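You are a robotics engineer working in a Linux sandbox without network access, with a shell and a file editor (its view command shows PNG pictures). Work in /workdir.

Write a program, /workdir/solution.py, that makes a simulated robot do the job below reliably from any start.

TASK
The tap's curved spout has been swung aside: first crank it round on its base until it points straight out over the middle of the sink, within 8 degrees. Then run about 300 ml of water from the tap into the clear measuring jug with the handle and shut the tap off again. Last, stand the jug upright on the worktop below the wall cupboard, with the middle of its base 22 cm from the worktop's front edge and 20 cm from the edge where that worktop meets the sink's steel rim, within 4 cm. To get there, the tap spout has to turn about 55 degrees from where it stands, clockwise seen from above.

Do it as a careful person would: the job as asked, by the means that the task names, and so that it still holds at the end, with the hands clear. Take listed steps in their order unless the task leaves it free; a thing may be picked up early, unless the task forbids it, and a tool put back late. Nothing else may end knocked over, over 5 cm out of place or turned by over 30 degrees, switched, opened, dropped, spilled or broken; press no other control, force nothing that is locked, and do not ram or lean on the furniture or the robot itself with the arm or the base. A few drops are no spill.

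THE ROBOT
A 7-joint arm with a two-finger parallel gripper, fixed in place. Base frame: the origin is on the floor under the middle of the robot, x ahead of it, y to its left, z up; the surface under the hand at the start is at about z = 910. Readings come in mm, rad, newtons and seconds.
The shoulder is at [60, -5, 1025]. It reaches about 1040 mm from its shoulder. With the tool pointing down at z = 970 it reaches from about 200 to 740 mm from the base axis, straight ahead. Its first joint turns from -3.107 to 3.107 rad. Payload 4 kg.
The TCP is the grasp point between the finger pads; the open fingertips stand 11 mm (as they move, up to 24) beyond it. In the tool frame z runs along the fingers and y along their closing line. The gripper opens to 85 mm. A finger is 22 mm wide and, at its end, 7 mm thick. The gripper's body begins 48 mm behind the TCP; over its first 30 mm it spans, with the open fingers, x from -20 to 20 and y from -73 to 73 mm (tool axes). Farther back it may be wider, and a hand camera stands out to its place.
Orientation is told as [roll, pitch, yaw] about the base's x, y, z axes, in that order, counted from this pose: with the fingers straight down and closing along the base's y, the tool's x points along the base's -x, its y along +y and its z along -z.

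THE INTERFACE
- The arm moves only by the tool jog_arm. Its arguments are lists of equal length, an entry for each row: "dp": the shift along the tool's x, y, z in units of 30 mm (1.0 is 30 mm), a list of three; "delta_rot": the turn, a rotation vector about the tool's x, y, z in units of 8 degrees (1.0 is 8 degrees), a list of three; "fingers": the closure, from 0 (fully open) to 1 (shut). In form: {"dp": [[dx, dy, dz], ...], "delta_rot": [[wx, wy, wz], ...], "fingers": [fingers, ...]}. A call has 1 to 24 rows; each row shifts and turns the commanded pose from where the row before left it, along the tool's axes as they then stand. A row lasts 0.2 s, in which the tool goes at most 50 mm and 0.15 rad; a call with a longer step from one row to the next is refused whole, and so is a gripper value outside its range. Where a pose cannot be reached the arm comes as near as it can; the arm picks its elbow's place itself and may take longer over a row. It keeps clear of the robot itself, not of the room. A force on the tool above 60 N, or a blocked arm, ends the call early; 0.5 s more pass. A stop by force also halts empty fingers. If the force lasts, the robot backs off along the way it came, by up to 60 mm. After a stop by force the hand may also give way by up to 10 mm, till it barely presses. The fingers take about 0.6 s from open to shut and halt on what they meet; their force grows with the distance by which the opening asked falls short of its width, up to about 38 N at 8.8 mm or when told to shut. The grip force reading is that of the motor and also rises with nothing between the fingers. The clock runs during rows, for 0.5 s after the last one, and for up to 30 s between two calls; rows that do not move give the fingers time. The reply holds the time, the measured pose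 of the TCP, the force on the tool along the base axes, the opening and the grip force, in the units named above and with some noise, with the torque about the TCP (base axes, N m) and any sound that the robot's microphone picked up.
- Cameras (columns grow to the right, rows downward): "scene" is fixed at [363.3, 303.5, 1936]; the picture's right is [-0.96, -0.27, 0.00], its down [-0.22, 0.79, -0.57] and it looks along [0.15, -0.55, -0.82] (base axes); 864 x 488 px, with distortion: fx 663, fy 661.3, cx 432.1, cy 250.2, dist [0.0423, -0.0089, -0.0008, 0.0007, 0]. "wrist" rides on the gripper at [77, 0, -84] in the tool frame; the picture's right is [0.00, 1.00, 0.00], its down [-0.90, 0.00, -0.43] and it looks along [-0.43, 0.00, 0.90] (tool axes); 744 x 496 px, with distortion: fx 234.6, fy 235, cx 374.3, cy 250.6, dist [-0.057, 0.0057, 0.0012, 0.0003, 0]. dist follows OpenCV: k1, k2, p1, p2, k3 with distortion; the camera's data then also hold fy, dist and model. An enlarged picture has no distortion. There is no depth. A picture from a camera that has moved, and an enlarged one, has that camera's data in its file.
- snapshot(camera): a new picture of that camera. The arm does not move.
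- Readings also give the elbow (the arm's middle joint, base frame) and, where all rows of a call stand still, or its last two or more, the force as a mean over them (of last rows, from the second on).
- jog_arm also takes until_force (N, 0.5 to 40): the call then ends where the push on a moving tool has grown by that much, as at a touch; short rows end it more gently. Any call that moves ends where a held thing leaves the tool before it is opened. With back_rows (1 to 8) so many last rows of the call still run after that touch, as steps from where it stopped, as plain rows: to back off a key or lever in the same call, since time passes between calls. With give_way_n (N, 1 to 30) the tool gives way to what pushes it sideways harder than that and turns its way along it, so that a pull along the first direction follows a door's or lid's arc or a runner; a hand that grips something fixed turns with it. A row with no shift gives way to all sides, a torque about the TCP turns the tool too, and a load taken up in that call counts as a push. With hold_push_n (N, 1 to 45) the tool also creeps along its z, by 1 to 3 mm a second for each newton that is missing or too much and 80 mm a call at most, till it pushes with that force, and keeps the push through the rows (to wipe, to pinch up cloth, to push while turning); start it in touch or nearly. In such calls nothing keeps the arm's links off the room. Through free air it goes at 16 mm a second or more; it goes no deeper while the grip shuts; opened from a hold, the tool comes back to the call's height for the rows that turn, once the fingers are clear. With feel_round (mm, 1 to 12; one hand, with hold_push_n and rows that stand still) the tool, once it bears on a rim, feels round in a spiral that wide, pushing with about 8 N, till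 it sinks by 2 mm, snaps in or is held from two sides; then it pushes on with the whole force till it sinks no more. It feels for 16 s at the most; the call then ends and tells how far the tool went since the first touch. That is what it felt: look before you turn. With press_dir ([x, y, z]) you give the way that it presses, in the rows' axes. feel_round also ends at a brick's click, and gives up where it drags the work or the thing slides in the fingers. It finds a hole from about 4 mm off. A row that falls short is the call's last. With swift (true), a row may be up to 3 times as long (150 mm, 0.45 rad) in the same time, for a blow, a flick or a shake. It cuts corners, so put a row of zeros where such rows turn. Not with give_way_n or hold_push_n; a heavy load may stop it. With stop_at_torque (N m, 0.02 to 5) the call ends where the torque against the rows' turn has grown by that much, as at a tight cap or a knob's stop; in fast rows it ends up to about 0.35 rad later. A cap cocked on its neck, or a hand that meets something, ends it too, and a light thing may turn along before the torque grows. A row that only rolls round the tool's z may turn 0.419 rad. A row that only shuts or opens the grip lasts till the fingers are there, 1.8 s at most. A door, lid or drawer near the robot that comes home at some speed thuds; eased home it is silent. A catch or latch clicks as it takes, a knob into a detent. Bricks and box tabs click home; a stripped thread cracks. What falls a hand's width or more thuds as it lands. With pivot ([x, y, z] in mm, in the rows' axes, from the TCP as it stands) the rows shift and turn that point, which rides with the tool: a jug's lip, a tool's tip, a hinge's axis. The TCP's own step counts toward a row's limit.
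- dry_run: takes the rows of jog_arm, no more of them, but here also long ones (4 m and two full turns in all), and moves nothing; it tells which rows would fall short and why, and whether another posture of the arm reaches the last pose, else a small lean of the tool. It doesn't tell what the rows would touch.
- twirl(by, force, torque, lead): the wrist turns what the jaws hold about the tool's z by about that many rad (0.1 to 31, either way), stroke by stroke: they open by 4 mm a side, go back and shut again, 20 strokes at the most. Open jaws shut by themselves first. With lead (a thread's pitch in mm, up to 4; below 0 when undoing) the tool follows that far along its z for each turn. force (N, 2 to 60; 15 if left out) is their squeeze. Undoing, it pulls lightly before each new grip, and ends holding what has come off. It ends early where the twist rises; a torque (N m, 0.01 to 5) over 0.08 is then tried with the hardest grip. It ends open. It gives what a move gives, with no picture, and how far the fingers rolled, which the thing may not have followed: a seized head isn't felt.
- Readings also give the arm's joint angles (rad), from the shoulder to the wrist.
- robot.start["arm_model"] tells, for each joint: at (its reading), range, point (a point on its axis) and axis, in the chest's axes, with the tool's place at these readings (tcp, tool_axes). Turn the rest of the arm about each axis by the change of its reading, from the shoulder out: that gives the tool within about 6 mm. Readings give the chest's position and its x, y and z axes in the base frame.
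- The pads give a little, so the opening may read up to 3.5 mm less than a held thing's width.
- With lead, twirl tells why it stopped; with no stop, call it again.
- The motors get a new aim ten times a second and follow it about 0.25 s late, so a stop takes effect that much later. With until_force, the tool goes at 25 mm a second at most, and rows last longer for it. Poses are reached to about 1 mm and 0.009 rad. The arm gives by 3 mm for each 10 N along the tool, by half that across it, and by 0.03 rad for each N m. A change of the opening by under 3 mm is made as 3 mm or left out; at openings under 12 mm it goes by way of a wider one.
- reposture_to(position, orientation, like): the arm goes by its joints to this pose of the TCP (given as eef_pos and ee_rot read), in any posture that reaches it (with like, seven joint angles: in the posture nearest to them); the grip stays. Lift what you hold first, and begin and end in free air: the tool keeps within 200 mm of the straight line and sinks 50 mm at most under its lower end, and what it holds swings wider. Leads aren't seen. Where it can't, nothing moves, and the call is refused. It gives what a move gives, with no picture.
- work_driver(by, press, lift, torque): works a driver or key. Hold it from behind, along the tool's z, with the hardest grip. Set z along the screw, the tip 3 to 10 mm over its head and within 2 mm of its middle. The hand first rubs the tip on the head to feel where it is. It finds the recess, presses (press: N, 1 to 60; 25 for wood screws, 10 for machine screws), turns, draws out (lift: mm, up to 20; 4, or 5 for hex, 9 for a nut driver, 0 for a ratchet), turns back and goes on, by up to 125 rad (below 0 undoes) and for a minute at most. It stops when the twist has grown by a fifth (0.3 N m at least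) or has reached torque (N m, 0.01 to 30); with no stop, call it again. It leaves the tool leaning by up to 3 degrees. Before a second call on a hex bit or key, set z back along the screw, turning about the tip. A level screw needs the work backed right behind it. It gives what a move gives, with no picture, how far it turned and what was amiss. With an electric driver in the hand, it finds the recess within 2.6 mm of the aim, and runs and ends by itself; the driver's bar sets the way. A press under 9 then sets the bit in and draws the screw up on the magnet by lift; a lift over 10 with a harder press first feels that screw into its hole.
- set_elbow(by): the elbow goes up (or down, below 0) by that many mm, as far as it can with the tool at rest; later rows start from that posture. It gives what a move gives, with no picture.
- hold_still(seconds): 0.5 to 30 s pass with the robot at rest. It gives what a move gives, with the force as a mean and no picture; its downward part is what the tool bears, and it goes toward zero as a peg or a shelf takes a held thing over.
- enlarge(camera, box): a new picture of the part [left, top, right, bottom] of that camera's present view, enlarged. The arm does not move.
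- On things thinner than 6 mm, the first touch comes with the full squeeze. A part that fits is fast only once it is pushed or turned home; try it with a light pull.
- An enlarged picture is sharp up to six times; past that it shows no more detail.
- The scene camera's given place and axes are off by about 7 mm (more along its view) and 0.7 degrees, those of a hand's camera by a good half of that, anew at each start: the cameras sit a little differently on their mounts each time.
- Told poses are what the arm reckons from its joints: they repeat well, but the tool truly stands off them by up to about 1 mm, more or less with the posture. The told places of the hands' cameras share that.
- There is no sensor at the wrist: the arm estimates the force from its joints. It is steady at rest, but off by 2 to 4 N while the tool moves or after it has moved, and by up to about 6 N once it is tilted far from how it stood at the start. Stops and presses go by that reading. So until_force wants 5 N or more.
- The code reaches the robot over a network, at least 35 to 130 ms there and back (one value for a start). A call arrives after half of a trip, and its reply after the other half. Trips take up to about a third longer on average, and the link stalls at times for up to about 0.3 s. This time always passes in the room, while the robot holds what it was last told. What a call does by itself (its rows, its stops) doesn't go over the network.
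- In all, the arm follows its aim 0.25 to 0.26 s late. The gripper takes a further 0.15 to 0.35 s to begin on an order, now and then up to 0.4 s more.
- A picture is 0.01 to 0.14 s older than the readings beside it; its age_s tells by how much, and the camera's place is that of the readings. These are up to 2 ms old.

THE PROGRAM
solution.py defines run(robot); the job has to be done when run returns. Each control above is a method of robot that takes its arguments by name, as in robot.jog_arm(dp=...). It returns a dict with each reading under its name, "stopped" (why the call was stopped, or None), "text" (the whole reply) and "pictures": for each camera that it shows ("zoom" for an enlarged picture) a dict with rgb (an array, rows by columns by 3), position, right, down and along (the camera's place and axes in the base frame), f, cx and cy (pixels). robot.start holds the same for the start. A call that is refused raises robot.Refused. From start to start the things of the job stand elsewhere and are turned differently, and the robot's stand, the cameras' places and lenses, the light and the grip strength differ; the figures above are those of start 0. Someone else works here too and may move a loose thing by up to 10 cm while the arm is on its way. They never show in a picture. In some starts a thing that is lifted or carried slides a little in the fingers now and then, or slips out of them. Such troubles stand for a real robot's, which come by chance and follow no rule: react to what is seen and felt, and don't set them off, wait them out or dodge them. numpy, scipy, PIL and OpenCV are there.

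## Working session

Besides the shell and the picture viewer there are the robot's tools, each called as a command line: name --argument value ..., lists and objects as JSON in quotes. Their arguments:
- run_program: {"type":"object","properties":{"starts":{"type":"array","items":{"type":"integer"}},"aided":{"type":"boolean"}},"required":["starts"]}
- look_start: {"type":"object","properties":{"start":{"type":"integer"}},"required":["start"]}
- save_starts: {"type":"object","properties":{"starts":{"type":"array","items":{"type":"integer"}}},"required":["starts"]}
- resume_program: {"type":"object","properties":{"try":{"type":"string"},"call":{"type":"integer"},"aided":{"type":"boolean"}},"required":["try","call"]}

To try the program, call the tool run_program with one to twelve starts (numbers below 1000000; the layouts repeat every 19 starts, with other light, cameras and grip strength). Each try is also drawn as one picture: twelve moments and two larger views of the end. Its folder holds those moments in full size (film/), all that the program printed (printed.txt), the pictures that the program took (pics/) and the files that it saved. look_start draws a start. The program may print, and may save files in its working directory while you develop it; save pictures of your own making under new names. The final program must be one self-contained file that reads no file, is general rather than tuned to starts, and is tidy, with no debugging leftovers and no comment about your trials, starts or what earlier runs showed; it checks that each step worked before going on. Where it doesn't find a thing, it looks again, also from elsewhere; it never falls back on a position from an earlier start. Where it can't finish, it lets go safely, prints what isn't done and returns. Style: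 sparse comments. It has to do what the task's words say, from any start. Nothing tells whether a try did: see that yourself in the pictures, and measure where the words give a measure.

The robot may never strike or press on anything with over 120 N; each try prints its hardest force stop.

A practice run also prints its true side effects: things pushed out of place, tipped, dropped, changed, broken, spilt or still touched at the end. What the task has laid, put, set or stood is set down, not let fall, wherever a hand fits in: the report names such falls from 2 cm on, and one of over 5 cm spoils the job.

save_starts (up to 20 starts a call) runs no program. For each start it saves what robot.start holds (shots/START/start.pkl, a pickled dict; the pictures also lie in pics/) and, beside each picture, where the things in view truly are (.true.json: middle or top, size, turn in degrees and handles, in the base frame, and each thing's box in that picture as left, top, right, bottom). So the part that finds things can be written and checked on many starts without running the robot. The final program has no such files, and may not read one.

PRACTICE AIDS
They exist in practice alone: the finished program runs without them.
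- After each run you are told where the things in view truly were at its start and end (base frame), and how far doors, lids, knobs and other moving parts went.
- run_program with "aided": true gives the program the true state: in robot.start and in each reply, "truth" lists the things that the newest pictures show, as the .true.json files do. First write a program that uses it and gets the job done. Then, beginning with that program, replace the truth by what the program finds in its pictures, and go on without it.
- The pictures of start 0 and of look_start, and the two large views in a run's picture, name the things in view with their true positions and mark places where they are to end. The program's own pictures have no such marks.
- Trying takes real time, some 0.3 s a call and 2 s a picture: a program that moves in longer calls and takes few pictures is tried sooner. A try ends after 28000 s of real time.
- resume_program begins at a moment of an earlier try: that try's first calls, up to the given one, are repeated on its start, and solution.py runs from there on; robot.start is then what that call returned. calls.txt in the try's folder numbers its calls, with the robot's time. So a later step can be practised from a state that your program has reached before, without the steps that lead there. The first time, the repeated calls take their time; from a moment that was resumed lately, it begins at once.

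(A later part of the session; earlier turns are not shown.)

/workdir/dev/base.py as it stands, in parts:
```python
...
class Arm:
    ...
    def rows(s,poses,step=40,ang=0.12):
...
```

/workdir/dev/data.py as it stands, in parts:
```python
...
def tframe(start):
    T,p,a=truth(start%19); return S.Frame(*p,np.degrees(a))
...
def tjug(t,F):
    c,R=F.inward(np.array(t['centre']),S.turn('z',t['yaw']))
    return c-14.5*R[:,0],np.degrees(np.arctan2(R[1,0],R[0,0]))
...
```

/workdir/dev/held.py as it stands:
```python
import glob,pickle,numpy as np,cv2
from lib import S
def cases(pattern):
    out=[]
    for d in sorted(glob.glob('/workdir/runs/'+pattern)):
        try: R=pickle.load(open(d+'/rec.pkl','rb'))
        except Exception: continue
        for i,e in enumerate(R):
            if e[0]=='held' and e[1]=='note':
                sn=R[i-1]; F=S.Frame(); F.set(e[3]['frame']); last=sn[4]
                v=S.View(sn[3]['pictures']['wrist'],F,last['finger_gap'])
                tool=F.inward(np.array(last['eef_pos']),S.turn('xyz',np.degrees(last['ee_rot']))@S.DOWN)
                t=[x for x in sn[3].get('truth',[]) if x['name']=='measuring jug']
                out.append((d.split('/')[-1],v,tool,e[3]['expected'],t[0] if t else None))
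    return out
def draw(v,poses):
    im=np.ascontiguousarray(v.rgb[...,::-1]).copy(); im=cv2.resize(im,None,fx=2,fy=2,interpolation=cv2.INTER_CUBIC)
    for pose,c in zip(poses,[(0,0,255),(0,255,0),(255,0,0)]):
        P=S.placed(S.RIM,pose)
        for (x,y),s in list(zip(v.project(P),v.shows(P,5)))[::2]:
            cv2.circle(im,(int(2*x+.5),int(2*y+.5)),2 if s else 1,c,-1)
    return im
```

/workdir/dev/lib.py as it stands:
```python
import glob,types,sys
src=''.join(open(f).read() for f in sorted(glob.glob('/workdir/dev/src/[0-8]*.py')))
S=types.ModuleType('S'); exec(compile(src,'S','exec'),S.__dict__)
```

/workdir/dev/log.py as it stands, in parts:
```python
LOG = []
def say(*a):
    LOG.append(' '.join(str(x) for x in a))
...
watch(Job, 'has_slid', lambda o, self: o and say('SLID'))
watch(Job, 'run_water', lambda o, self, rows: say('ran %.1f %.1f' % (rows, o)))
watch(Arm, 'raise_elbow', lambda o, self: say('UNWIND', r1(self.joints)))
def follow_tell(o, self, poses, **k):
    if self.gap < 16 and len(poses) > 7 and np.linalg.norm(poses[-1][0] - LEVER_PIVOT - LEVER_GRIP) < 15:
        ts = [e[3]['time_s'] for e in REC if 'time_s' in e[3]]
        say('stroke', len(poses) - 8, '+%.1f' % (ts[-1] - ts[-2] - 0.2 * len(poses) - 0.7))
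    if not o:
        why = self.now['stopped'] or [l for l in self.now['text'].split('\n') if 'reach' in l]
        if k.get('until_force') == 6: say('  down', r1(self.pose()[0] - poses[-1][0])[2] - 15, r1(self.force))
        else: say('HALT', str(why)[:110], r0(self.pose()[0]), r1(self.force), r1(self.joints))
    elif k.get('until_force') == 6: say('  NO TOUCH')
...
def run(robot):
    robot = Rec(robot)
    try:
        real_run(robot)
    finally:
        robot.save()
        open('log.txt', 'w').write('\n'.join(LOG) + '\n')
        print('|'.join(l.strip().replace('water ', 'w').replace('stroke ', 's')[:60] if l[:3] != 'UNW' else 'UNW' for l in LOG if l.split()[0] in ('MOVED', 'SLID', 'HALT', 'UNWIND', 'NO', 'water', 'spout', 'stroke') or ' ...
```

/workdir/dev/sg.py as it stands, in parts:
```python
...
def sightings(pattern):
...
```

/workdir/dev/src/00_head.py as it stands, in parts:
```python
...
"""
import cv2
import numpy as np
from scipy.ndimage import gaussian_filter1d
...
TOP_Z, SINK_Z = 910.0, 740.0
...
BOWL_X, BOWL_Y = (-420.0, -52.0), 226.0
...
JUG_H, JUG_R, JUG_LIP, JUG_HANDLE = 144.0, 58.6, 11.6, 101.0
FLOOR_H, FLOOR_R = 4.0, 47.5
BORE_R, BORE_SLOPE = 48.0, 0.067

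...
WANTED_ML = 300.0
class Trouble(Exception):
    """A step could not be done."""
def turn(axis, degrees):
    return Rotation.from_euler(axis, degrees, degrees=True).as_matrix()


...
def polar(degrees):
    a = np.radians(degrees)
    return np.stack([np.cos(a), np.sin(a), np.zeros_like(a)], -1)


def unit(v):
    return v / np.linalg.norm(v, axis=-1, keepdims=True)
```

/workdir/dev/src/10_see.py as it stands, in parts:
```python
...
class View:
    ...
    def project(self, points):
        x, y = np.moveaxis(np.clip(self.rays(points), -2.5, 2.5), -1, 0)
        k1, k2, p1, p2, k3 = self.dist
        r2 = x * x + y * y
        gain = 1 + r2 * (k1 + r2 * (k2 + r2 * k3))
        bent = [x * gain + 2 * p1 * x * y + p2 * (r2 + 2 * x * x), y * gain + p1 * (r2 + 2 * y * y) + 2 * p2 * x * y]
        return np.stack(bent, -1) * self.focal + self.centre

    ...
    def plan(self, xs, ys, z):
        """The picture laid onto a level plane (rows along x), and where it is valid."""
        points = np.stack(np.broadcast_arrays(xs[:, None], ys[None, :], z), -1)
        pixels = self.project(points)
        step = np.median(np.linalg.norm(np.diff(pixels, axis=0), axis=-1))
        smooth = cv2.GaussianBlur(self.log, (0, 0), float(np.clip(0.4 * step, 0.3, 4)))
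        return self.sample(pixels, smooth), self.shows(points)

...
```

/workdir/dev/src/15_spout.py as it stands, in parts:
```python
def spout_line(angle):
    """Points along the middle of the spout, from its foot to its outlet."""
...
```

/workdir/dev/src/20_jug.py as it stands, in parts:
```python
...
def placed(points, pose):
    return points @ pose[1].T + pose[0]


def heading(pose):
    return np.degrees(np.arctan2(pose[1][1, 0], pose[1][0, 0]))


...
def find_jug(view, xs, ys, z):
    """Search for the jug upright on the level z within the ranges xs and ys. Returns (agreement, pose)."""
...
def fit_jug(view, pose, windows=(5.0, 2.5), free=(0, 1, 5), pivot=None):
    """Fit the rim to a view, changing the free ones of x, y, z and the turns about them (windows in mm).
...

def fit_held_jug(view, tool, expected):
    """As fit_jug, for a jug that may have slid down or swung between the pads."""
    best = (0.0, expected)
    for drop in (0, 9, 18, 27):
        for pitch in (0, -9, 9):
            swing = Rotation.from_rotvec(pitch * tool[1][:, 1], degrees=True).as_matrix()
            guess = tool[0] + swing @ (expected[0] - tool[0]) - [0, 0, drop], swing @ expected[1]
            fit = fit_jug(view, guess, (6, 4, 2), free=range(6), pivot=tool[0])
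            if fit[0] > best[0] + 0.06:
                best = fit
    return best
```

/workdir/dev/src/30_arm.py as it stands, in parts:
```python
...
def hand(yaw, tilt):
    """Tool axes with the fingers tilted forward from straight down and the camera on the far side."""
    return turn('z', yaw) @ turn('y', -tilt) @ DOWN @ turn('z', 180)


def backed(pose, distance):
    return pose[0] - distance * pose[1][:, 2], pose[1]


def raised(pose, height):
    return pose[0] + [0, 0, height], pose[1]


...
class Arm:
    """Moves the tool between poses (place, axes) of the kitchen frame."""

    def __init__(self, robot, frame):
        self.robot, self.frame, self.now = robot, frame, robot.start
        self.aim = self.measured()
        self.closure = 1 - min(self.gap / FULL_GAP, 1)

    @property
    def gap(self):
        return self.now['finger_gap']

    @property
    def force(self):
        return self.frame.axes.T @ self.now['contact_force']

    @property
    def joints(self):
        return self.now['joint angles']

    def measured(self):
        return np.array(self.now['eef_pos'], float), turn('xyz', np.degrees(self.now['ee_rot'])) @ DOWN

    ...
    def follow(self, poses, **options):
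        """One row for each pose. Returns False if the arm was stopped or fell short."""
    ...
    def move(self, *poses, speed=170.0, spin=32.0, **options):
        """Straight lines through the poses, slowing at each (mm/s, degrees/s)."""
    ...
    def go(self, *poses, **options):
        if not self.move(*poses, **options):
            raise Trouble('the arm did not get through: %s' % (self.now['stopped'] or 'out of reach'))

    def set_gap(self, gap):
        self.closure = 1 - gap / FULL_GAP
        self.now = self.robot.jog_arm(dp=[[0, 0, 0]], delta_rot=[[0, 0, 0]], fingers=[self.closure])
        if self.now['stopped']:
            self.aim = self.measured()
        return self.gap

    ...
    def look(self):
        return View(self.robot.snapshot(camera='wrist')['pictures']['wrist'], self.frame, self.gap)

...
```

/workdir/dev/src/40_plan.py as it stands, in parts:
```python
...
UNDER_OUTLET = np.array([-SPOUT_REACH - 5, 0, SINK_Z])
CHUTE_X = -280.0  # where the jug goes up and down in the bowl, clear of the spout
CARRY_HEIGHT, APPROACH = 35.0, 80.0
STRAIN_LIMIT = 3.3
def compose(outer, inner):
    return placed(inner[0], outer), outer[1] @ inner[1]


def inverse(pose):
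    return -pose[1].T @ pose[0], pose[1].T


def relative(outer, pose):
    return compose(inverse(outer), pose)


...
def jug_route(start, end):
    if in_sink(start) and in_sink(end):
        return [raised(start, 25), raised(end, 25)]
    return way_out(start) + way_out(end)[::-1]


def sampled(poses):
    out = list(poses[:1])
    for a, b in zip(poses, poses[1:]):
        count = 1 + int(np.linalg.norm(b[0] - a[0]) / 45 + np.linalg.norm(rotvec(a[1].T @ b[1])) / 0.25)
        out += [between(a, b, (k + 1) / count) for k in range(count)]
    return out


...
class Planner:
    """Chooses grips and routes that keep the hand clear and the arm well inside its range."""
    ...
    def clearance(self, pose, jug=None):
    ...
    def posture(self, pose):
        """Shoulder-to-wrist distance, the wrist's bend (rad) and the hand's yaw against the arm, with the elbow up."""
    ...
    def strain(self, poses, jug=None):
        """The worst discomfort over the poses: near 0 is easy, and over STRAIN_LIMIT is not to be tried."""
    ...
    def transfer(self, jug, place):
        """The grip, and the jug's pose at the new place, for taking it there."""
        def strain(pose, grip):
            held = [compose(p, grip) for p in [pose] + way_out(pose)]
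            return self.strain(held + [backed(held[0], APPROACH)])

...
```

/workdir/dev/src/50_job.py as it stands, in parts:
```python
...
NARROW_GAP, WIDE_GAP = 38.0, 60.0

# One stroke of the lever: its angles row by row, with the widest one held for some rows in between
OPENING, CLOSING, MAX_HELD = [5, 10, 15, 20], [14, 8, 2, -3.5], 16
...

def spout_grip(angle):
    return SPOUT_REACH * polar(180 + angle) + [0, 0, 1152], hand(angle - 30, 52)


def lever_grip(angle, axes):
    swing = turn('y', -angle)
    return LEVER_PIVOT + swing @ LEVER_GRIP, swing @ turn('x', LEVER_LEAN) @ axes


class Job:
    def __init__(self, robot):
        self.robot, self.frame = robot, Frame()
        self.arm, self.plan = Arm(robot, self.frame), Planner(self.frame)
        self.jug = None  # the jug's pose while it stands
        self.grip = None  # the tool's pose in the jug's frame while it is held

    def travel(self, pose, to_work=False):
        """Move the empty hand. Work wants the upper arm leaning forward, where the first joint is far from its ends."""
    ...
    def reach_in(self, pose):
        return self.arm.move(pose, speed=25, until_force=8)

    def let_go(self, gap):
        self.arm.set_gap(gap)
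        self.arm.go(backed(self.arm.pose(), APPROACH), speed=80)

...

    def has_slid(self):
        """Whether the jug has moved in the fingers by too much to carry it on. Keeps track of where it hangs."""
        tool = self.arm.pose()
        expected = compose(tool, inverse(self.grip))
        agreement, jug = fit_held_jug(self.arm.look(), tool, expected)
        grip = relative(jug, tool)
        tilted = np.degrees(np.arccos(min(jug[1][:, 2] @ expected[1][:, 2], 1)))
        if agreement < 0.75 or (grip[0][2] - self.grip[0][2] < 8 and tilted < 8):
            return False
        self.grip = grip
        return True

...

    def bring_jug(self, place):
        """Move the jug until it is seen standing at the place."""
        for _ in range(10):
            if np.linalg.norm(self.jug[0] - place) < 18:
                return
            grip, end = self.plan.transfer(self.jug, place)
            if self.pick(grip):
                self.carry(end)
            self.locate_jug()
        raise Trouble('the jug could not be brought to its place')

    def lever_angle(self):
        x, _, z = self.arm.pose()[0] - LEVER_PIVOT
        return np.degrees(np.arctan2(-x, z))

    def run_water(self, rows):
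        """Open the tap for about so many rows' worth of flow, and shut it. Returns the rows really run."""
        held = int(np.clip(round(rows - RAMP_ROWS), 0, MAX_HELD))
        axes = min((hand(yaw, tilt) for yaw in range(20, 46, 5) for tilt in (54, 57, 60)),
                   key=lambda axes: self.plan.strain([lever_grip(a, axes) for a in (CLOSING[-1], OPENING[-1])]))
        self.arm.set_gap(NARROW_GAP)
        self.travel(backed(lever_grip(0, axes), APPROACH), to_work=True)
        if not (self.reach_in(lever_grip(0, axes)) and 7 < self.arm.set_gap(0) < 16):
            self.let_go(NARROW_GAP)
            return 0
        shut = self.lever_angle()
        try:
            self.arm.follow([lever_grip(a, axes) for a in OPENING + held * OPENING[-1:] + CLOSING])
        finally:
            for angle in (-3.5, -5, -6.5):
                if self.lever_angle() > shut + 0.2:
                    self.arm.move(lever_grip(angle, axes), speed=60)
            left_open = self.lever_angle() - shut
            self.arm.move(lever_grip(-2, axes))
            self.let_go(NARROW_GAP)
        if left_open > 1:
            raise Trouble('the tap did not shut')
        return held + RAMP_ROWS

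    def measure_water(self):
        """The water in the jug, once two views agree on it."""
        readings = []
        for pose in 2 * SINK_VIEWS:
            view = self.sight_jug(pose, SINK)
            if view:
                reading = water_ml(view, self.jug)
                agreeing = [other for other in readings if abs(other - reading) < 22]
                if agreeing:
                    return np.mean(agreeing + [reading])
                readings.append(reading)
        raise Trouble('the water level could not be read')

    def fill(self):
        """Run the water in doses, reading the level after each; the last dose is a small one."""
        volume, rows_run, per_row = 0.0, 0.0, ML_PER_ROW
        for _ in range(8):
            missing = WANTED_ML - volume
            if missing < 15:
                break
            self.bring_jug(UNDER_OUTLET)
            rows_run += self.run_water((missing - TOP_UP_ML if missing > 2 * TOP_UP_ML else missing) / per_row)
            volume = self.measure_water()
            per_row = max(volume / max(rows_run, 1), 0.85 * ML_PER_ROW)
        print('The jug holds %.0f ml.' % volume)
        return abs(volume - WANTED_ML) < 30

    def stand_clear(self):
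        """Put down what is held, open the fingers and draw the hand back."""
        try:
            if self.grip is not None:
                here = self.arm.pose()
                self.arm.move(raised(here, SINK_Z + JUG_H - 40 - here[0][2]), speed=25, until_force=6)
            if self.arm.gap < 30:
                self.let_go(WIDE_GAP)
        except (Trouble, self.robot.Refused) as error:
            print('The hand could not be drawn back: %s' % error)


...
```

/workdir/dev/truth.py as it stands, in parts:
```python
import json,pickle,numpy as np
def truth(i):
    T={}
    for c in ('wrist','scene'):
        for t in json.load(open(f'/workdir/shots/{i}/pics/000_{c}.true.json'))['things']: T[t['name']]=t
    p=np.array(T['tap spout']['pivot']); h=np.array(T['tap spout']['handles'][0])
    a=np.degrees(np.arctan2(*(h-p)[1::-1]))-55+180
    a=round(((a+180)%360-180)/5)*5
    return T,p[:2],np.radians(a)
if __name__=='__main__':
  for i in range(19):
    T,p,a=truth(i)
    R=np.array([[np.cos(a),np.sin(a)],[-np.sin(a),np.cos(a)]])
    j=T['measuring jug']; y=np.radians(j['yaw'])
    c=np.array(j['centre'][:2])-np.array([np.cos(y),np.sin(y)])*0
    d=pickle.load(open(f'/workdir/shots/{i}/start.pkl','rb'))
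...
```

View /workdir/view/h2.png

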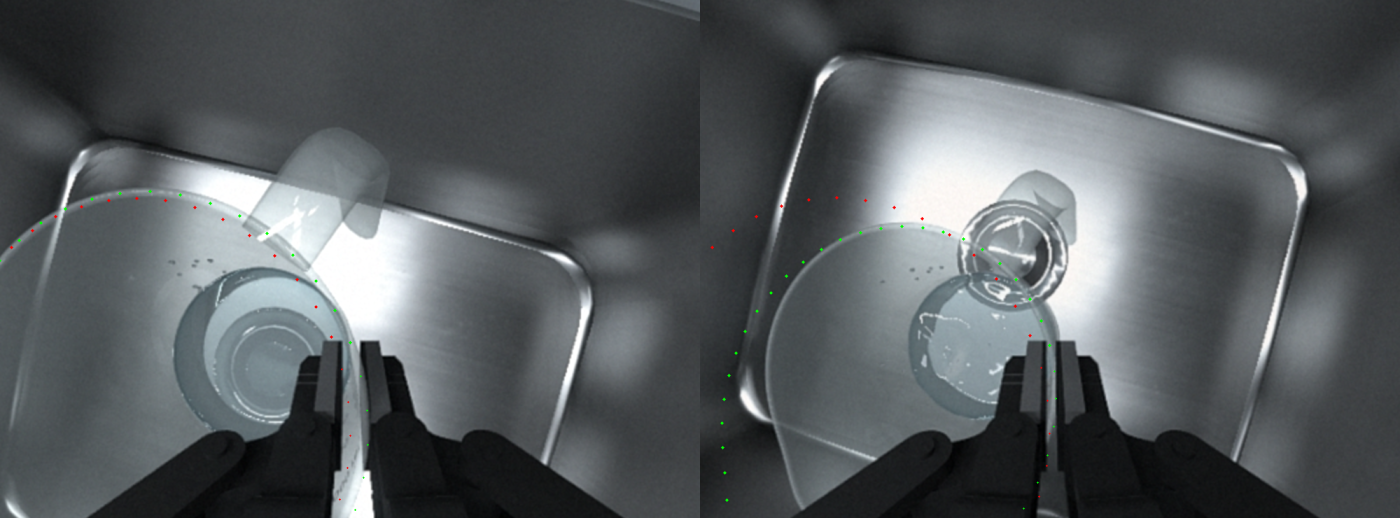

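```bash
cd /workdir/dev && cat > h4.py <<'E'
from held import *
from scipy.spatial.transform import Rotation
import itertools,time
def held(view,tool,expected):
    best=(0.,expected); inward=S.unit((expected[0]-tool[0])*[1,1,0])
    for drop,sag,pitch in itertools.product((0,9,18,27),(0,8,16),(0,-9,9)):
        swing=Rotation.from_rotvec(pitch*inward+sag*np.cross([0,0,1],inward),degrees=True).as_matrix()
        guess=tool[0]+swing@(expected[0]-tool[0]-[0,0,drop]),swing@expected[1]
        f=S.fit_jug(view,guess,(6,4,2),free=range(6),pivot=tool[0])
        if f[0]>best[0]+.06: best=f
    return best
if __name__=='__main__':
  C=cases('01[567]_*'); rows=[]; t0=time.time(); g0=None
  for n,v,tool,exp,t in C:
    q,p=held(v,tool,exp); q0=S.fit_jug(v,exp,(6,4,2),free=range(6),pivot=tool[0])[0]
    drop=S.relative(p,tool)[0][2]-S.relative(exp,tool)[0][2]; tilt=np.degrees(np.arccos(min(1,p[1][2,2])))
    rows.append((q,drop,tilt))
    if q<.7 or abs(drop)>6 or tilt>6.5: print(n,'z%.0f y%.0f'%(exp[0][2],exp[0][1]),'q0 %.2f q %.2f drop %.0f tilt %.0f gap %.1f'%(q0,q,drop,tilt,v.gap),(round(S.placed(np.array([0,0,72.5]),exp)[2]-t['centre'][2]),t['tilt']) if t else '')
  print(len(C),(time.time()-t0)/len(C),np.percentile(rows,[1,5,50,95,99],axis=0).round(2))
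E
python3 h4.py
```

```text
015_start0 z947 y-334 q0 0.35 q 1.00 drop 1 tilt 7 gap 8.8 (4, 3)
015_start0 z945 y-1 q0 0.78 q 0.78 drop 8 tilt 3 gap 5.7 (1, 1)
015_start13 z779 y-5 q0 0.31 q 0.98 drop 23 tilt 8 gap 5.2 (29, 9)
015_start13 z945 y-2 q0 0.68 q 0.68 drop 6 tilt 4 gap 7.2 (0, 1)
016_start13 z943 y-3 q0 0.62 q 0.69 drop 9 tilt 12 gap 5.6 (4, 5)
016_start7 z944 y-2 q0 0.67 q 0.67 drop -7 tilt 4 gap 4.8 (3, 9)
016_start7 z779 y-4 q0 0.88 q 0.88 drop 5 tilt 8 gap 4.8 (2, 9)
017_start21 z780 y-5 q0 0.25 q 0.88 drop 26 tilt 6 gap 3.3 
017_start27 z943 y-467 q0 0.68 q 0.98 drop 9 tilt 3 gap 4.7 
017_start28 z945 y3 q0 0.73 q 0.73 drop 5 tilt 7 gap 4.8 
017_start28 z780 y2 q0 0.88 q 0.98 drop -1 tilt 11 gap 4.8 
172 0.256566911242729 [[ 0.69 -3.03  0.18]
 [ 0.73 -2.    0.31]
 [ 0.94  0.47  1.25]
 [ 1.    4.96  5.51]
 [ 1.   13.45  9.09]]
```

```bash
cd /workdir/dev && python3 - <<'E'
p='src/20_jug.py'; s=open(p).read()
a=s.index("def fit_held_jug")
s=s[:a]+'''def fit_held_jug(view, tool, expected):
    """As fit_jug, for a jug that may have slid down, sagged or swung between the pads."""
    best, inward = (0.0, expected), unit((expected[0] - tool[0]) * [1, 1, 0])
    for drop, sag, pitch in product((0, 9, 18, 27), (0, 8, 16), (0, -9, 9)):
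        swing = Rotation.from_rotvec(pitch * inward + sag * np.cross([0, 0, 1], inward), degrees=True).as_matrix()
        guess = tool[0] + swing @ (expected[0] - tool[0] - [0, 0, drop]), swing @ expected[1]
        fit = fit_jug(view, guess, (6, 4, 2), free=range(6), pivot=tool[0])
        if fit[0] > best[0] + 0.06:
            best = fit
    return best
'''
open(p,'w').write(s)
p='src/00_head.py'; s=open(p).read()
s=s.replace('"""\nimport cv2','"""\nfrom itertools import product\n\nimport cv2')
s=s.replace("FLOOR_H, FLOOR_R = 4.0, 47.5\nBORE_R, BORE_SLOPE = 48.0, 0.067","FLOOR_H, BORE_R, BORE_SLOPE = 4.0, 48.0, 0.067")
open(p,'w').write(s)
p='src/40_plan.py'; s=open(p).read()
s=s.replace("CARRY_HEIGHT, APPROACH = 35.0, 80.0","CARRY_HEIGHT, APPROACH = 42.0, 80.0")
open(p,'w').write(s)
p='src/50_job.py'; s=open(p).read()
a=s.index("# One stroke"); b=s.index("def spout_grip")
s=s[:a]+'''# One stroke of the lever, row by row, as shares of its widest angle. The water it gives goes with that angle.
STROKE = np.r_[0.25, 0.5, 0.75, np.ones(17), 0.7, 0.4, 0.1]
WIDEST, PRESSED_SHUT = 20.0, -3.5
ML_PER_DEGREE, TOP_UP_ML = 6.0, 55.0


'''+s[b:]
s=s.replace("""        self.grip = None  # the tool's pose in the jug's frame while it is held
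""","""        self.grip = None  # the tool's pose in the jug's frame while it is held
        self.doubts = 0
""")
a=s.index("    def has_slid"); b=s.index("    def bring_jug")
s=s[:a]+'''    def hanging(self):
        return compose(self.arm.pose(), inverse(self.grip))

    def has_slid(self):
        """Whether the jug has moved in the fingers by too much to carry it on. Keeps track of where it hangs."""
        tool, expected = self.arm.pose(), self.hanging()
        agreement, jug = fit_held_jug(self.arm.look(), tool, expected)
        if agreement < 0.6:
            self.doubts += 1
            return self.doubts <= 3
        grip = relative(jug, tool)
        tilted = np.degrees(np.arccos(min(jug[1][:, 2] @ expected[1][:, 2], 1)))
        if max(grip[0][2] - self.grip[0][2], tilted) < (8 if agreement > 0.75 else 14):
            return False
        self.grip = grip
        return True

    def carry(self, end):
        """Take the held jug to its end pose, or set it down short of that if it slides."""
        least_gap = self.arm.gap - 2.3
        for pose in jug_route(self.jug, end):
            arrived = self.arm.move(compose(pose, self.grip), speed=140, spin=30)
            x, y, _ = self.hanging()[0]
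            self.jug = np.array([x, y, SINK_Z if y > -BOWL_Y else TOP_Z]), pose[1]
            if self.arm.gap < 1.5:
                self.grip = None
                self.arm.go(raised(self.arm.pose(), 40))
                return
            if not arrived:
                raise Trouble('the arm did not get through with the jug: %s' % self.arm.why)
            if self.has_slid() or self.arm.gap < least_gap:
                break
        self.set_down()

    def set_down(self):
        """Lower the held jug onto what lies under it until it bears, and let go. An early touch is tried twice."""
        def height():
            return self.hanging()[0][2] - self.jug[0][2]

        self.arm.move(compose(raised(self.jug, min(height(), CARRY_HEIGHT)), self.grip), speed=70)
        for _ in range(2):
            self.arm.move(compose(raised(self.jug, -15), self.grip), speed=13, until_force=6)
            if height() < 10:
                break
        self.grip = None
        self.let_go(NARROW_GAP)

'''+s[b:]
a=s.index("    def run_water"); b=s.index("    def measure_water")
s=s[:a]+'''    def run_water(self, widest):
        """One stroke of the lever, which ends with it pressed against its stop. False if the lever was missed."""
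        axes = min((hand(yaw, tilt) for yaw in range(20, 46, 5) for tilt in (54, 57, 60)),
                   key=lambda axes: self.plan.strain([lever_grip(a, axes) for a in (PRESSED_SHUT, WIDEST)]))
        self.arm.set_gap(NARROW_GAP)
        self.travel(backed(lever_grip(0, axes), APPROACH), to_work=True)
        if not (self.reach_in(lever_grip(0, axes)) and 7 < self.arm.set_gap(0) < 16):
            self.let_go(NARROW_GAP)
            return False
        shut = self.lever_angle()
        try:
            self.arm.follow([lever_grip(a, axes) for a in (*widest * STROKE, PRESSED_SHUT)])
        finally:
            for further in (0, 1.5, 3):
                if self.lever_angle() > shut + 0.2:
                    self.arm.move(lever_grip(PRESSED_SHUT - further, axes), speed=60)
            left_open = self.lever_angle() - shut
            self.arm.move(lever_grip(-2, axes))
            self.let_go(NARROW_GAP)
        if left_open > 1:
            raise Trouble('the tap did not shut')
        return True

'''+s[b:]
a=s.index("    def fill"); b=s.index("    def stand_clear")
s=s[:a]+'''    def fill(self):
        """Run the water in doses, reading the level after each; the last dose is a thin stream."""
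        volume, opened, per_degree = 0.0, 0.0, ML_PER_DEGREE
        for _ in range(8):
            missing = WANTED_ML - volume
            if missing < 15:
                break
            widest = min((missing - TOP_UP_ML if missing > 1.7 * TOP_UP_ML else missing) / per_degree, WIDEST)
            self.bring_jug(UNDER_OUTLET)
            if self.run_water(widest):
                volume, opened = self.measure_water(), opened + widest
                per_degree = np.clip(volume / opened, 0.85 * ML_PER_DEGREE, 1.5 * ML_PER_DEGREE)
        print('The jug holds %.0f ml.' % volume)
        return abs(volume - WANTED_ML) < 30

'''+s[b:]
open(p,'w').write(s)
p='src/30_arm.py'; s=open(p).read()
s=s.replace('''    def measured(self):''','''    @property
    def why(self):
        return self.now['stopped'] or 'out of reach'

    def measured(self):''')
s=s.replace("""%s' % (self.now['stopped'] or 'out of reach'))""","""%s' % self.why)""")
open(p,'w').write(s)
p='log.py'; s=open(p).read()
s=s.replace("say('ran %.1f %.1f' % (rows, o))","o or say('NO LEVER')")
s=s.replace("say('stroke', len(poses) - 8,","say('stroke', '%.0f' % np.degrees(np.arctan2(-poses[10][0][0], poses[10][0][2] - 962)),")
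s=s.replace("or 'NONE' in l))","), 'none x%d' % sum('NONE' in l for l in LOG))")
open(p,'w').write(s)
E
./mk.sh log.py; cat e8.py | head -40
```

```text
from data import *
Ps=[S.Planner(tframe(i)) for i in (0,1,6,10,13,17)]
for P in Ps: P.spout=S.spout_line(0)
def show(name,poses): print(name,[float(round(P.strain(poses),1)) for P in Ps],'clr',round(min(Ps[0].clearance(p) for p in poses)),'d',round(max(P.posture(p)[0] for P in Ps for p in poses)),round(min(P.posture(p)[0] for P in Ps for p in poses)),'bend',round(min(P.posture(p)[1] for P in Ps for p in poses),2))
if __name__=='__main__':
  for v in [(-350,-60,1000,0,20),(-340,-100,1000,0,25),(-330,-130,980,10,25),(-300,-160,970,20,30),(-290,-170,970,15,35),(-300,-170,960,10,45),(-250,-190,970,30,30),(-330,-10,1030,0,15),(-360,-20,1080,0,15),(-320,-40,960,0,15),(-330,-200,1220,0,55),(-330,-200,1220,10,50)]:
    p=S.viewpoint(*v); show(str(v)+str((p[0]+p[1]@[77,0,-84]).round()),[p])
  for yaw in (10,20,30):
    for tilt in (45,50,55):
        def L(a):
            sw=S.turn('y',-a); return S.LEVER_PIVOT+sw@S.LEVER_GRIP, sw@S.turn('x',3.5)@S.hand(yaw,tilt)
        show((yaw,tilt),[L(-3),L(24),S.backed(L(0),90)])
```

```bash
cd /workdir/dev && cat > p1.py <<'E'
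from data import *
import sys,time
rng=np.random.default_rng(int(sys.argv[1])); bad=0; n=0; t0=time.time(); worst=[]
for i in range(19):
    F=tframe(i); P=S.Planner(F); P.spout=S.spout_line(0)
    T,_,_=truth(i); c,h=tjug(T['measuring jug'],F)
    for k in range(3):
        d=rng.uniform(0,100)*S.polar(rng.uniform(0,360)) if k else 0
        p=c+d; p[2]=910; p[0]=max(p[0],-490); p[1]=min(p[1],-320)
        jug=p,S.turn('z',h+(rng.uniform(-20,20) if k else 0)); n+=1
        try:
            g,e=P.transfer(jug,S.UNDER_OUTLET); r1=[S.compose(q,g) for q in S.sampled(S.jug_route(jug,e))]
            g2,e2=P.transfer(e,np.r_[S.GOAL,910]); r2=[S.compose(q,g2) for q in S.sampled(S.jug_route(e,e2))]
            worst.append((min(P.clearance(q) for q in r1+r2),max(P.posture(q)[0] for q in r1+r2),min(P.posture(q)[1] for q in r1+r2),P.strain(r1+r2)))
        except S.Trouble: bad+=1; print('fail',i,F.inward(np.zeros(3),np.eye(3))[0].round(),p.round(),round(S.heading(jug)))
print(n,bad,(time.time()-t0)/n); print(np.percentile(worst,[0,10,50,90,100],axis=0).round(2))
E
python3 p1.py 0 & python3 p1.py 1; wait
```

```text
57 0 0.6338522810685007
[[1.9290e+01 6.0876e+02 5.7000e-01 1.0200e+00]
 [3.0750e+01 6.1959e+02 5.9000e-01 1.1100e+00]
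 [3.4730e+01 6.5280e+02 6.5000e-01 1.4700e+00]
 [3.6090e+01 6.6940e+02 7.1000e-01 1.6900e+00]
 [4.5110e+01 6.7511e+02 7.4000e-01 2.1100e+00]]
57 0 0.6414175911953575
[[2.0830e+01 6.0876e+02 5.7000e-01 1.1100e+00]
 [3.0750e+01 6.1959e+02 5.9000e-01 1.2500e+00]
 [3.4730e+01 6.5497e+02 6.5000e-01 1.4100e+00]
 [3.5550e+01 6.6840e+02 7.1000e-01 1.6800e+00]
 [4.5110e+01 6.7511e+02 8.2000e-01 2.3400e+00]]
```

run_program --starts '[21,30,38,39,41,43,45,50,51,56]'

```text
start 21: the program ran to its end; ended at 221 s after 128 calls; force stops 0; side effects: none; picture: runs/018_start21/film.png
truly, at the start (base frame, mm): tap spout middle [733.0, -144.0, 1182.0], turned to 55.0 degrees (shut 0.0, open 60.0); measuring jug middle [382.0, -585.0, 982.0], turned -137.0 degrees; right sink unit worktop top [538.0, -752.0, 910.0], turned -90.0 degrees
truly, at the end (base frame, mm): tap spout middle [700.0, -80.0, 1182.0], turned to 0.2 degrees (shut 0.0, open 60.0); measuring jug middle [444.0, -566.0, 982.0], turned -109.0 degrees; right sink unit worktop top [538.0, -752.0, 910.0], turned -90.0 degrees; soap pump middle [719.0, -540.0, 1104.0], slid to -0.0 (shut 0.0, open 13.0)
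truly, parts that move: tap spout turns from 0 (shut) to 60 (open) degrees: 55 at the start, 0.2 to 55 on the way, 0.2 at the end; tap lever turns from 0 (shut) to 40 (open) degrees: -0 at the start, -0 to 0.1 on the way, -0 at the end; soap pump slides from 0 (shut) to 13 (open) mm: -0 at the start, -0 to -0 on the way, -0 at the end
The jug holds 292 ml.
Done.
spout 55.0 m2.40|UNW|spout 1.5 m3.71|s20 +-0.1|w124|w122|s20 +-0.0|w245|w249|s9 +-0.2|w293|w291|SLID none x0

start 30: the program ran to its end; ended at 333 s after 180 calls; force stops 0; side effects: none; picture: runs/018_start30/film.png
truly, at the start (base frame, mm): tap spout middle [733.0, -94.0, 1182.0], turned to 55.0 degrees (shut 0.0, open 60.0); measuring jug middle [564.0, -449.0, 982.0], turned -169.0 degrees; right sink unit worktop top [538.0, -702.0, 910.0], turned -90.0 degrees
truly, at the end (base frame, mm): tap spout middle [700.0, -30.0, 1182.0], turned to 0.5 degrees (shut 0.0, open 60.0); measuring jug middle [436.0, -496.0, 982.0], turned 135.0 degrees; right sink unit worktop top [538.0, -702.0, 910.0], turned -90.0 degrees; soap pump middle [719.0, -490.0, 1104.0], slid to -0.0 (shut 0.0, open 13.0); soap pump collar middle [728.0, -490.0, 997.0], turned 90.0 degrees
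truly, parts that move: tap spout turns from 0 (shut) to 60 (open) degrees: 55 at the start, 0.5 to 55.1 on the way, 0.5 at the end; tap lever turns from 0 (shut) to 40 (open) degrees: -0 at the start, -0 to 0.1 on the way, 0 at the end; soap pump slides from 0 (shut) to 13 (open) mm: -0 at the start, -0 to -0 on the way, -0 at the end
The jug holds 281 ml.
Done.
spout 55.0 m3.31|spout 1.5 m4.20|UNW|s20 +0.5|w116|w114|s20 +0.8|w251|w245|s8 +-0.1|w273|w277|s4 +-0.1|w279|w283|s4 +-0.1|w279|w283|s4 +-0.0|w279|w283|s4 +-0.2|w279|w283|s4 +-0.1|w279|w283 none x0

start 38: the program ran to its end; ended at 328 s after 180 calls; force stops 0; side effects: none; picture: runs/018_start38/film.png
truly, at the start (base frame, mm): tap spout middle [733.0, -144.0, 1182.0], turned to 55.0 degrees (shut 0.0, open 60.0); measuring jug middle [492.0, -424.0, 982.0], turned -53.0 degrees; right sink unit worktop top [538.0, -752.0, 910.0], turned -90.0 degrees
truly, at the end (base frame, mm): tap spout middle [700.0, -80.0, 1182.0], turned to 0.5 degrees (shut 0.0, open 60.0); measuring jug middle [462.0, -568.0, 982.0], turned -62.0 degrees; right sink unit worktop top [538.0, -752.0, 910.0], turned -90.0 degrees; soap pump middle [719.0, -540.0, 1104.0], slid to -0.0 (shut 0.0, open 13.0)
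truly, parts that move: tap spout turns from 0 (shut) to 60 (open) degrees: 55 at the start, 0.5 to 55 on the way, 0.5 at the end; tap lever turns from 0 (shut) to 40 (open) degrees: -0 at the start, -0 to -0 on the way, -0 at the end; soap pump slides from 0 (shut) to 13 (open) mm: -0 at the start, -0 to -0 on the way, -0 at the end
The jug holds 281 ml.
Done.
spout 55.0 m2.54|spout 2.0 m3.63|UNW|s20 +0.3|w124|w118|s20 +0.6|w251|w249|s8 +-0.1|w281|w281|s3 +-0.1|w279|w281|s4 +-0.1|w279|w281|s4 +-0.1|w283|w281|s4 +-0.1|w279|w281|s4 +-0.1|w281|w281 none x0

start 39: the program ran to its end; ended at 215 s after 116 calls; force stops 0; side effects: none; picture: runs/018_start39/film.png
truly, at the start (base frame, mm): tap spout middle [656.0, 452.0, 1182.0], turned to 55.0 degrees (shut 0.0, open 60.0); measuring jug middle [649.0, -53.0, 982.0], turned -75.0 degrees; right sink unit worktop top [948.0, -116.0, 910.0], turned -45.0 degrees
truly, at the end (base frame, mm): tap spout middle [589.0, 472.0, 1182.0], turned to 1.7 degrees (shut 0.0, open 60.0); measuring jug middle [755.0, -45.0, 982.0], turned -63.0 degrees; right sink unit worktop top [948.0, -116.0, 910.0], turned -45.0 degrees; soap pump middle [926.0, 162.0, 1104.0], slid to -0.0 (shut 0.0, open 13.0); soap pump collar middle [932.0, 168.0, 997.0], turned 135.0 degrees
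truly, parts that move: tap spout turns from 0 (shut) to 60 (open) degrees: 55 at the start, 1.7 to 56.4 on the way, 1.7 at the end; tap lever turns from 0 (shut) to 40 (open) degrees: -0 at the start, -0 to 0.1 on the way, -0 at the end; soap pump slides from 0 (shut) to 13 (open) mm: -0 at the start, -0 to -0 on the way, -0 at the end; top sink unit drawer slides from 0 (shut) to 475 (open) mm: 0 at the start, 0 to 0 on the way, 0 at the end
The jug holds 287 ml.
Done.
spout 55.5 m2.80|spout 3.0 m4.36|UNW|s20 +0.3|w120|w110|s20 +0.4|w247|w235|s10 +-0.1|w287|w287 none x2

start 41: the program ran to its end; ended at 237 s after 135 calls; force stops 0; side effects: none; picture: runs/018_start41/film.png
truly, at the start (base frame, mm): tap spout middle [733.0, -144.0, 1182.0], turned to 55.0 degrees (shut 0.0, open 60.0); measuring jug middle [317.0, -598.0, 982.0], turned 35.0 degrees; right sink unit worktop top [538.0, -752.0, 910.0], turned -90.0 degrees
truly, at the end (base frame, mm): tap spout middle [700.0, -82.0, 1182.0], turned to 1.8 degrees (shut 0.0, open 60.0); measuring jug middle [450.0, -534.0, 982.0], turned 73.0 degrees; right sink unit worktop top [538.0, -752.0, 910.0], turned -90.0 degrees; soap pump middle [719.0, -540.0, 1104.0], slid to -0.0 (shut 0.0, open 13.0)
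truly, parts that move: tap spout turns from 0 (shut) to 60 (open) degrees: 55 at the start, 1.8 to 55.5 on the way, 1.8 at the end; tap lever turns from 0 (shut) to 40 (open) degrees: -0 at the start, -0 to -0 on the way, 0 at the end; soap pump slides from 0 (shut) to 13 (open) mm: -0 at the start, -0 to -0 on the way, -0 at the end; top sink unit drawer slides from 0 (shut) to 475 (open) mm: 0 at the start, 0 to 0 on the way, 0 at the end
The jug holds 287 ml.
Done.
spout 55.0 m2.95|UNW|spout 3.0 m3.74|s20 +0.5|w135|w131|s17 +0.5|w227|w235|s11 +-0.0|w291|w283|SLID none x3

start 43: the program ran to its end; ended at 229 s after 132 calls; force stops 0; side effects: none; picture: runs/018_start43/film.png
truly, at the start (base frame, mm): tap spout middle [783.0, -144.0, 1182.0], turned to 55.0 degrees (shut 0.0, open 60.0); measuring jug middle [534.0, -604.0, 982.0], turned -100.0 degrees; dish brush middle [458.0, 390.0, 930.0], turned 170.0 degrees
truly, at the end (base frame, mm): tap spout middle [750.0, -79.0, 1182.0], turned to -0.3 degrees (shut 0.0, open 60.0); measuring jug middle [490.0, -558.0, 982.0], turned -100.0 degrees; right sink unit worktop top [588.0, -752.0, 910.0], turned -90.0 degrees; soap pump middle [769.0, -540.0, 1104.0], slid to -0.0 (shut 0.0, open 13.0); soap pump collar middle [778.0, -540.0, 997.0], turned 90.0 degrees
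truly, parts that move: tap spout turns from 0 (shut) to 60 (open) degrees: 55 at the start, -0.3 to 55 on the way, -0.3 at the end; tap lever turns from 0 (shut) to 40 (open) degrees: -0 at the start, -0 to 0.1 on the way, 0 at the end; soap pump slides from 0 (shut) to 13 (open) mm: -0 at the start, -0 to -0 on the way, -0 at the end
The jug holds 291 ml.
Done.
spout 54.5 m3.13|UNW|spout 0.0 m3.01|MOVED|s20 +-0.0|w131|w125|s18 +0.3|w239|w245|s9 +-0.0|w291|w291|SLID none x0

start 45: the program ran to its end; ended at 211 s after 116 calls; force stops 0; side effects: none; picture: runs/018_start45/film.png
truly, at the start (base frame, mm): tap spout middle [691.0, 417.0, 1182.0], turned to 55.0 degrees (shut 0.0, open 60.0); measuring jug middle [711.0, -142.0, 982.0], turned -98.0 degrees; right sink unit worktop top [983.0, -152.0, 910.0], turned -45.0 degrees; dish brush middle [83.0, 564.0, 930.0], turned -145.0 degrees
truly, at the end (base frame, mm): tap spout middle [624.0, 437.0, 1182.0], turned to 1.4 degrees (shut 0.0, open 60.0); measuring jug middle [778.0, -83.0, 982.0], turned -74.0 degrees; right sink unit worktop top [983.0, -152.0, 910.0], turned -45.0 degrees; soap pump middle [961.0, 126.0, 1104.0], slid to -0.0 (shut 0.0, open 13.0)
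truly, parts that move: tap spout turns from 0 (shut) to 60 (open) degrees: 55 at the start, 1.4 to 55.2 on the way, 1.4 at the end; tap lever turns from 0 (shut) to 40 (open) degrees: -0 at the start, -0 to 0.1 on the way, 0 at the end; soap pump slides from 0 (shut) to 13 (open) mm: -0 at the start, -0 to -0 on the way, -0 at the end
The jug holds 293 ml.
Done.
spout 55.0 m3.00|spout 2.5 m4.16|UNW|MOVED|s20 +0.3|w124|w124|s20 +0.1|w243|w245|s9 +-0.1|w293|w293 none x0

start 50: the program ran to its end; ended at 207 s after 110 calls; force stops 0; side effects: none; picture: runs/018_start50/film.png
truly, at the start (base frame, mm): tap spout middle [733.0, -144.0, 1182.0], turned to 55.0 degrees (shut 0.0, open 60.0); measuring jug middle [504.0, -592.0, 982.0], turned -49.0 degrees; right sink unit worktop top [538.0, -752.0, 910.0], turned -90.0 degrees
truly, at the end (base frame, mm): tap spout middle [700.0, -81.0, 1182.0], turned to 1.1 degrees (shut 0.0, open 60.0); measuring jug middle [461.0, -558.0, 982.0], turned -31.0 degrees; right sink unit worktop top [538.0, -752.0, 910.0], turned -90.0 degrees; soap pump middle [719.0, -540.0, 1104.0], slid to -0.0 (shut 0.0, open 13.0)
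truly, parts that move: tap spout turns from 0 (shut) to 60 (open) degrees: 55 at the start, 1.1 to 55.2 on the way, 1.1 at the end; tap lever turns from 0 (shut) to 40 (open) degrees: -0 at the start, -0 to 0.1 on the way, 0 at the end; soap pump slides from 0 (shut) to 13 (open) mm: -0 at the start, -0 to -0 on the way, -0 at the end; top sink unit drawer slides from 0 (shut) to 475 (open) mm: 0 at the start, 0 to 0 on the way, 0 at the end; second sink unit drawer slides from 0 (shut) to 475 (open) mm: 0 at the start, 0 to 0 on the way, 0 at the end
The jug holds 287 ml.
Done.
spout 55.0 m2.98|UNW|spout 2.0 m3.93|s20 +0.1|w122|w127|s19 +0.3|w249|w251|s8 +-0.0|w285|w289 none x0

start 51: the program ran to its end; ended at 209 s after 112 calls; force stops 0; side effects: none; picture: runs/018_start51/film.png
truly, at the start (base frame, mm): tap spout middle [691.0, 488.0, 1182.0], turned to 55.0 degrees (shut 0.0, open 60.0); measuring jug middle [765.0, 66.0, 982.0], turned -174.0 degrees; dish brush middle [83.0, 635.0, 930.0], turned -145.0 degrees
truly, at the end (base frame, mm): tap spout middle [623.0, 509.0, 1182.0], turned to 0.4 degrees (shut 0.0, open 60.0); measuring jug middle [761.0, -2.0, 982.0], turned 179.0 degrees; soap pump middle [961.0, 197.0, 1104.0], slid to -0.0 (shut 0.0, open 13.0)
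truly, parts that move: tap spout turns from 0 (shut) to 60 (open) degrees: 55 at the start, 0.4 to 55 on the way, 0.4 at the end; tap lever turns from 0 (shut) to 40 (open) degrees: -0 at the start, -0 to 0.1 on the way, 0 at the end; soap pump slides from 0 (shut) to 13 (open) mm: -0 at the start, -0 to -0 on the way, -0 at the end
The jug holds 291 ml.
Done.
spout 55.0 m2.74|spout 1.5 m3.46|UNW|s20 +0.3|w133|w124|s18 +-0.1|w239|w241|s10 +-0.2|w293|w289 none x0

start 56: the program ran to its end; ended at 214 s after 110 calls; force stops 0; side effects: none; picture: runs/018_start56/film.png
truly, at the start (base frame, mm): tap spout middle [656.0, 452.0, 1182.0], turned to 55.0 degrees (shut 0.0, open 60.0); measuring jug middle [636.0, -74.0, 982.0], turned 43.0 degrees; right sink unit worktop top [948.0, -116.0, 910.0], turned -45.0 degrees
truly, at the end (base frame, mm): tap spout middle [588.0, 473.0, 1182.0], turned to 0.8 degrees (shut 0.0, open 60.0); measuring jug middle [752.0, -43.0, 982.0], turned -41.0 degrees; right sink unit worktop top [948.0, -116.0, 910.0], turned -45.0 degrees; soap pump middle [926.0, 162.0, 1104.0], slid to -0.0 (shut 0.0, open 13.0)
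truly, parts that move: tap spout turns from 0 (shut) to 60 (open) degrees: 55 at the start, 0.8 to 55 on the way, 0.8 at the end; tap lever turns from 0 (shut) to 40 (open) degrees: -0 at the start, -0 to 0.1 on the way, 0 at the end; soap pump slides from 0 (shut) to 13 (open) mm: -0 at the start, -0 to -0 on the way, -0 at the end
The jug holds 295 ml.
Done.
spout 55.0 m2.98|spout 1.5 m4.01|UNW|s20 +0.2|w129|w127|s18 +-0.0|w235|w239|s10 +-0.1|w295|w295 none x0
```

```bash
cd /workdir && for s in 21 41 43; do echo == $s; grep -v '^water\|^ran\|^stroke\|^spout' runs/018_start$s/log.txt | tail -16 | grep -v '^sight.*740' | cut -c1-80; done; grep -h ' down' runs/018_*/log.txt | awk '{printf "%.0f ", $2}'; cd dev; python3 sg.py '018_start[34][91]'
```

```text
== 21
pick True at -57 tilt 25 gap 6.4 F 41.7
  held q0.94 drop -2 tilt 1 gap 6.4 
  held q0.87 drop 12 tilt 1 gap 5.5 
SLID
  down -0.09999999999999964 [-0.1, 0.4, -2.4]
pick True at -57 tilt 20 gap 5.3 F 40.7
  held q0.96 drop -3 tilt 1 gap 5.3 
  held q1.00 drop -3 tilt 1 gap 5.3 
  held q1.00 drop -1 tilt 0 gap 5.3 
  held q1.00 drop -2 tilt 4 gap 4.8 
  down 1.3000000000000007 [-0.6, -0.2, -2.3]
sight [-420, -250, 1200] ([-330, -471, 910], -109)
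== 41
pick True at 123 tilt 25 gap 5.7 F 29.1
  held q0.78 drop 0 tilt 1 gap 5.7 
  held q0.96 drop 24 tilt 9 gap 4.8 
SLID
  down 6.300000000000001 [-0.9, 1.2, -3.2]
sight [-360, -40, 1000] NONE
pick True at 123 tilt 20 gap 5.2 F 27.9
  held q1.00 drop 0 tilt 1 gap 5.2 
  held q0.98 drop 1 tilt 1 gap 5.2 
  held q0.79 drop 1 tilt 1 gap 5.2 
  held q1.00 drop 1 tilt 2 gap 5.2 
  down -0.3000000000000007 [-1.5, 1.3, -1.0]
sight [-420, -250, 1200] ([-336, -466, 910], 73)
== 43
pick True at -77 tilt 25 gap 6.4 F 25.8
  held q0.81 drop 22 tilt 5 gap 5.9 
SLID
  down -0.5999999999999996 [0.4, 1.2, -2.5]
pick True at -67 tilt 25 gap 5.9 F 25.7
  held q0.94 drop -1 tilt 1 gap 5.9 
  held q0.98 drop 3 tilt 1 gap 5.9 
  held q0.82 drop 4 tilt 0 gap 5.9 
  held q1.00 drop 4 tilt 1 gap 5.9 
  down 6.399999999999999 [0.3, 0.8, -2.1]
sight [-420, -250, 1200] ([-337, -464, 910], -101)
1 -0 1 3 2 -0 5 1 2 1 6 -0 4 -1 6 0 -0 4 0 -0 1 -0 0 
018_start39 v0 1.00 m1.30 1.00 h-120|v3 0.80 m0.22 0.83 h-23|v3 0.70 m0.20 0.93 h-23|v4 0.48 m0.70 0.52 h-21|v5 0.88 m0.19 0.98 h-21|v3 0.77 m0.23 0.89 h-23|v4 0.61 m0.73 0.53 h-20|v5 0.88 m0.23 0.98 h-21|v3 0.70 m0.27 0.87 h-23|v4 0.51 m0.54 0.59 h-21|v0 1.00 m1.26 1.00 h-108|
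018_start41 v0 1.00 m0.77 0.92 h34|v3 0.22|v4 0.68 m0.76 0.80 h161|v3 0.51 m0.27 0.72 h161|v4 0.74 m0.84 0.86 h161|v3 0.54 m0.28 0.71 h161|v4 0.77 m0.67 0.87 h161|v3 0.37|v4 0.76 m0.83 0.89 h161|v5 0.91 m0.09 0.98 h160|v3 0.40 m0.02 0.44 h123|v4 0.78 m0.01 0.59 h-52|v0 1.00 m0.91 1.00 h73|
```

```bash
cd /workdir/dev && cat > sg2.py <<'E'
from sg import *
def pick(run,idx):
    return [x for i,x in enumerate(sightings(run)) if i in idx]
ims=[]
for n,k,reg,v,z in pick('018_start39',(2,3,4))+pick('018_start41',(5,6,9)):
    q,j=S.find_jug(v,*reg); u=z or v
    if z: q,j=S.fit_jug(z,j)
    im=np.ascontiguousarray(u.rgb[...,::-1]).copy()
    for x,y in u.project(S.placed(S.RIM,j))[::3]: cv2.circle(im,(int(x+.5),int(y+.5)),1,(0,0,255),-1)
    ims.append(cv2.resize(im,(520,440)))
cv2.imwrite('/workdir/view/sg.png',np.vstack([np.hstack(ims[:3]),np.hstack(ims[3:])]))
E
python3 sg2.py
```

```text
(no output)
```

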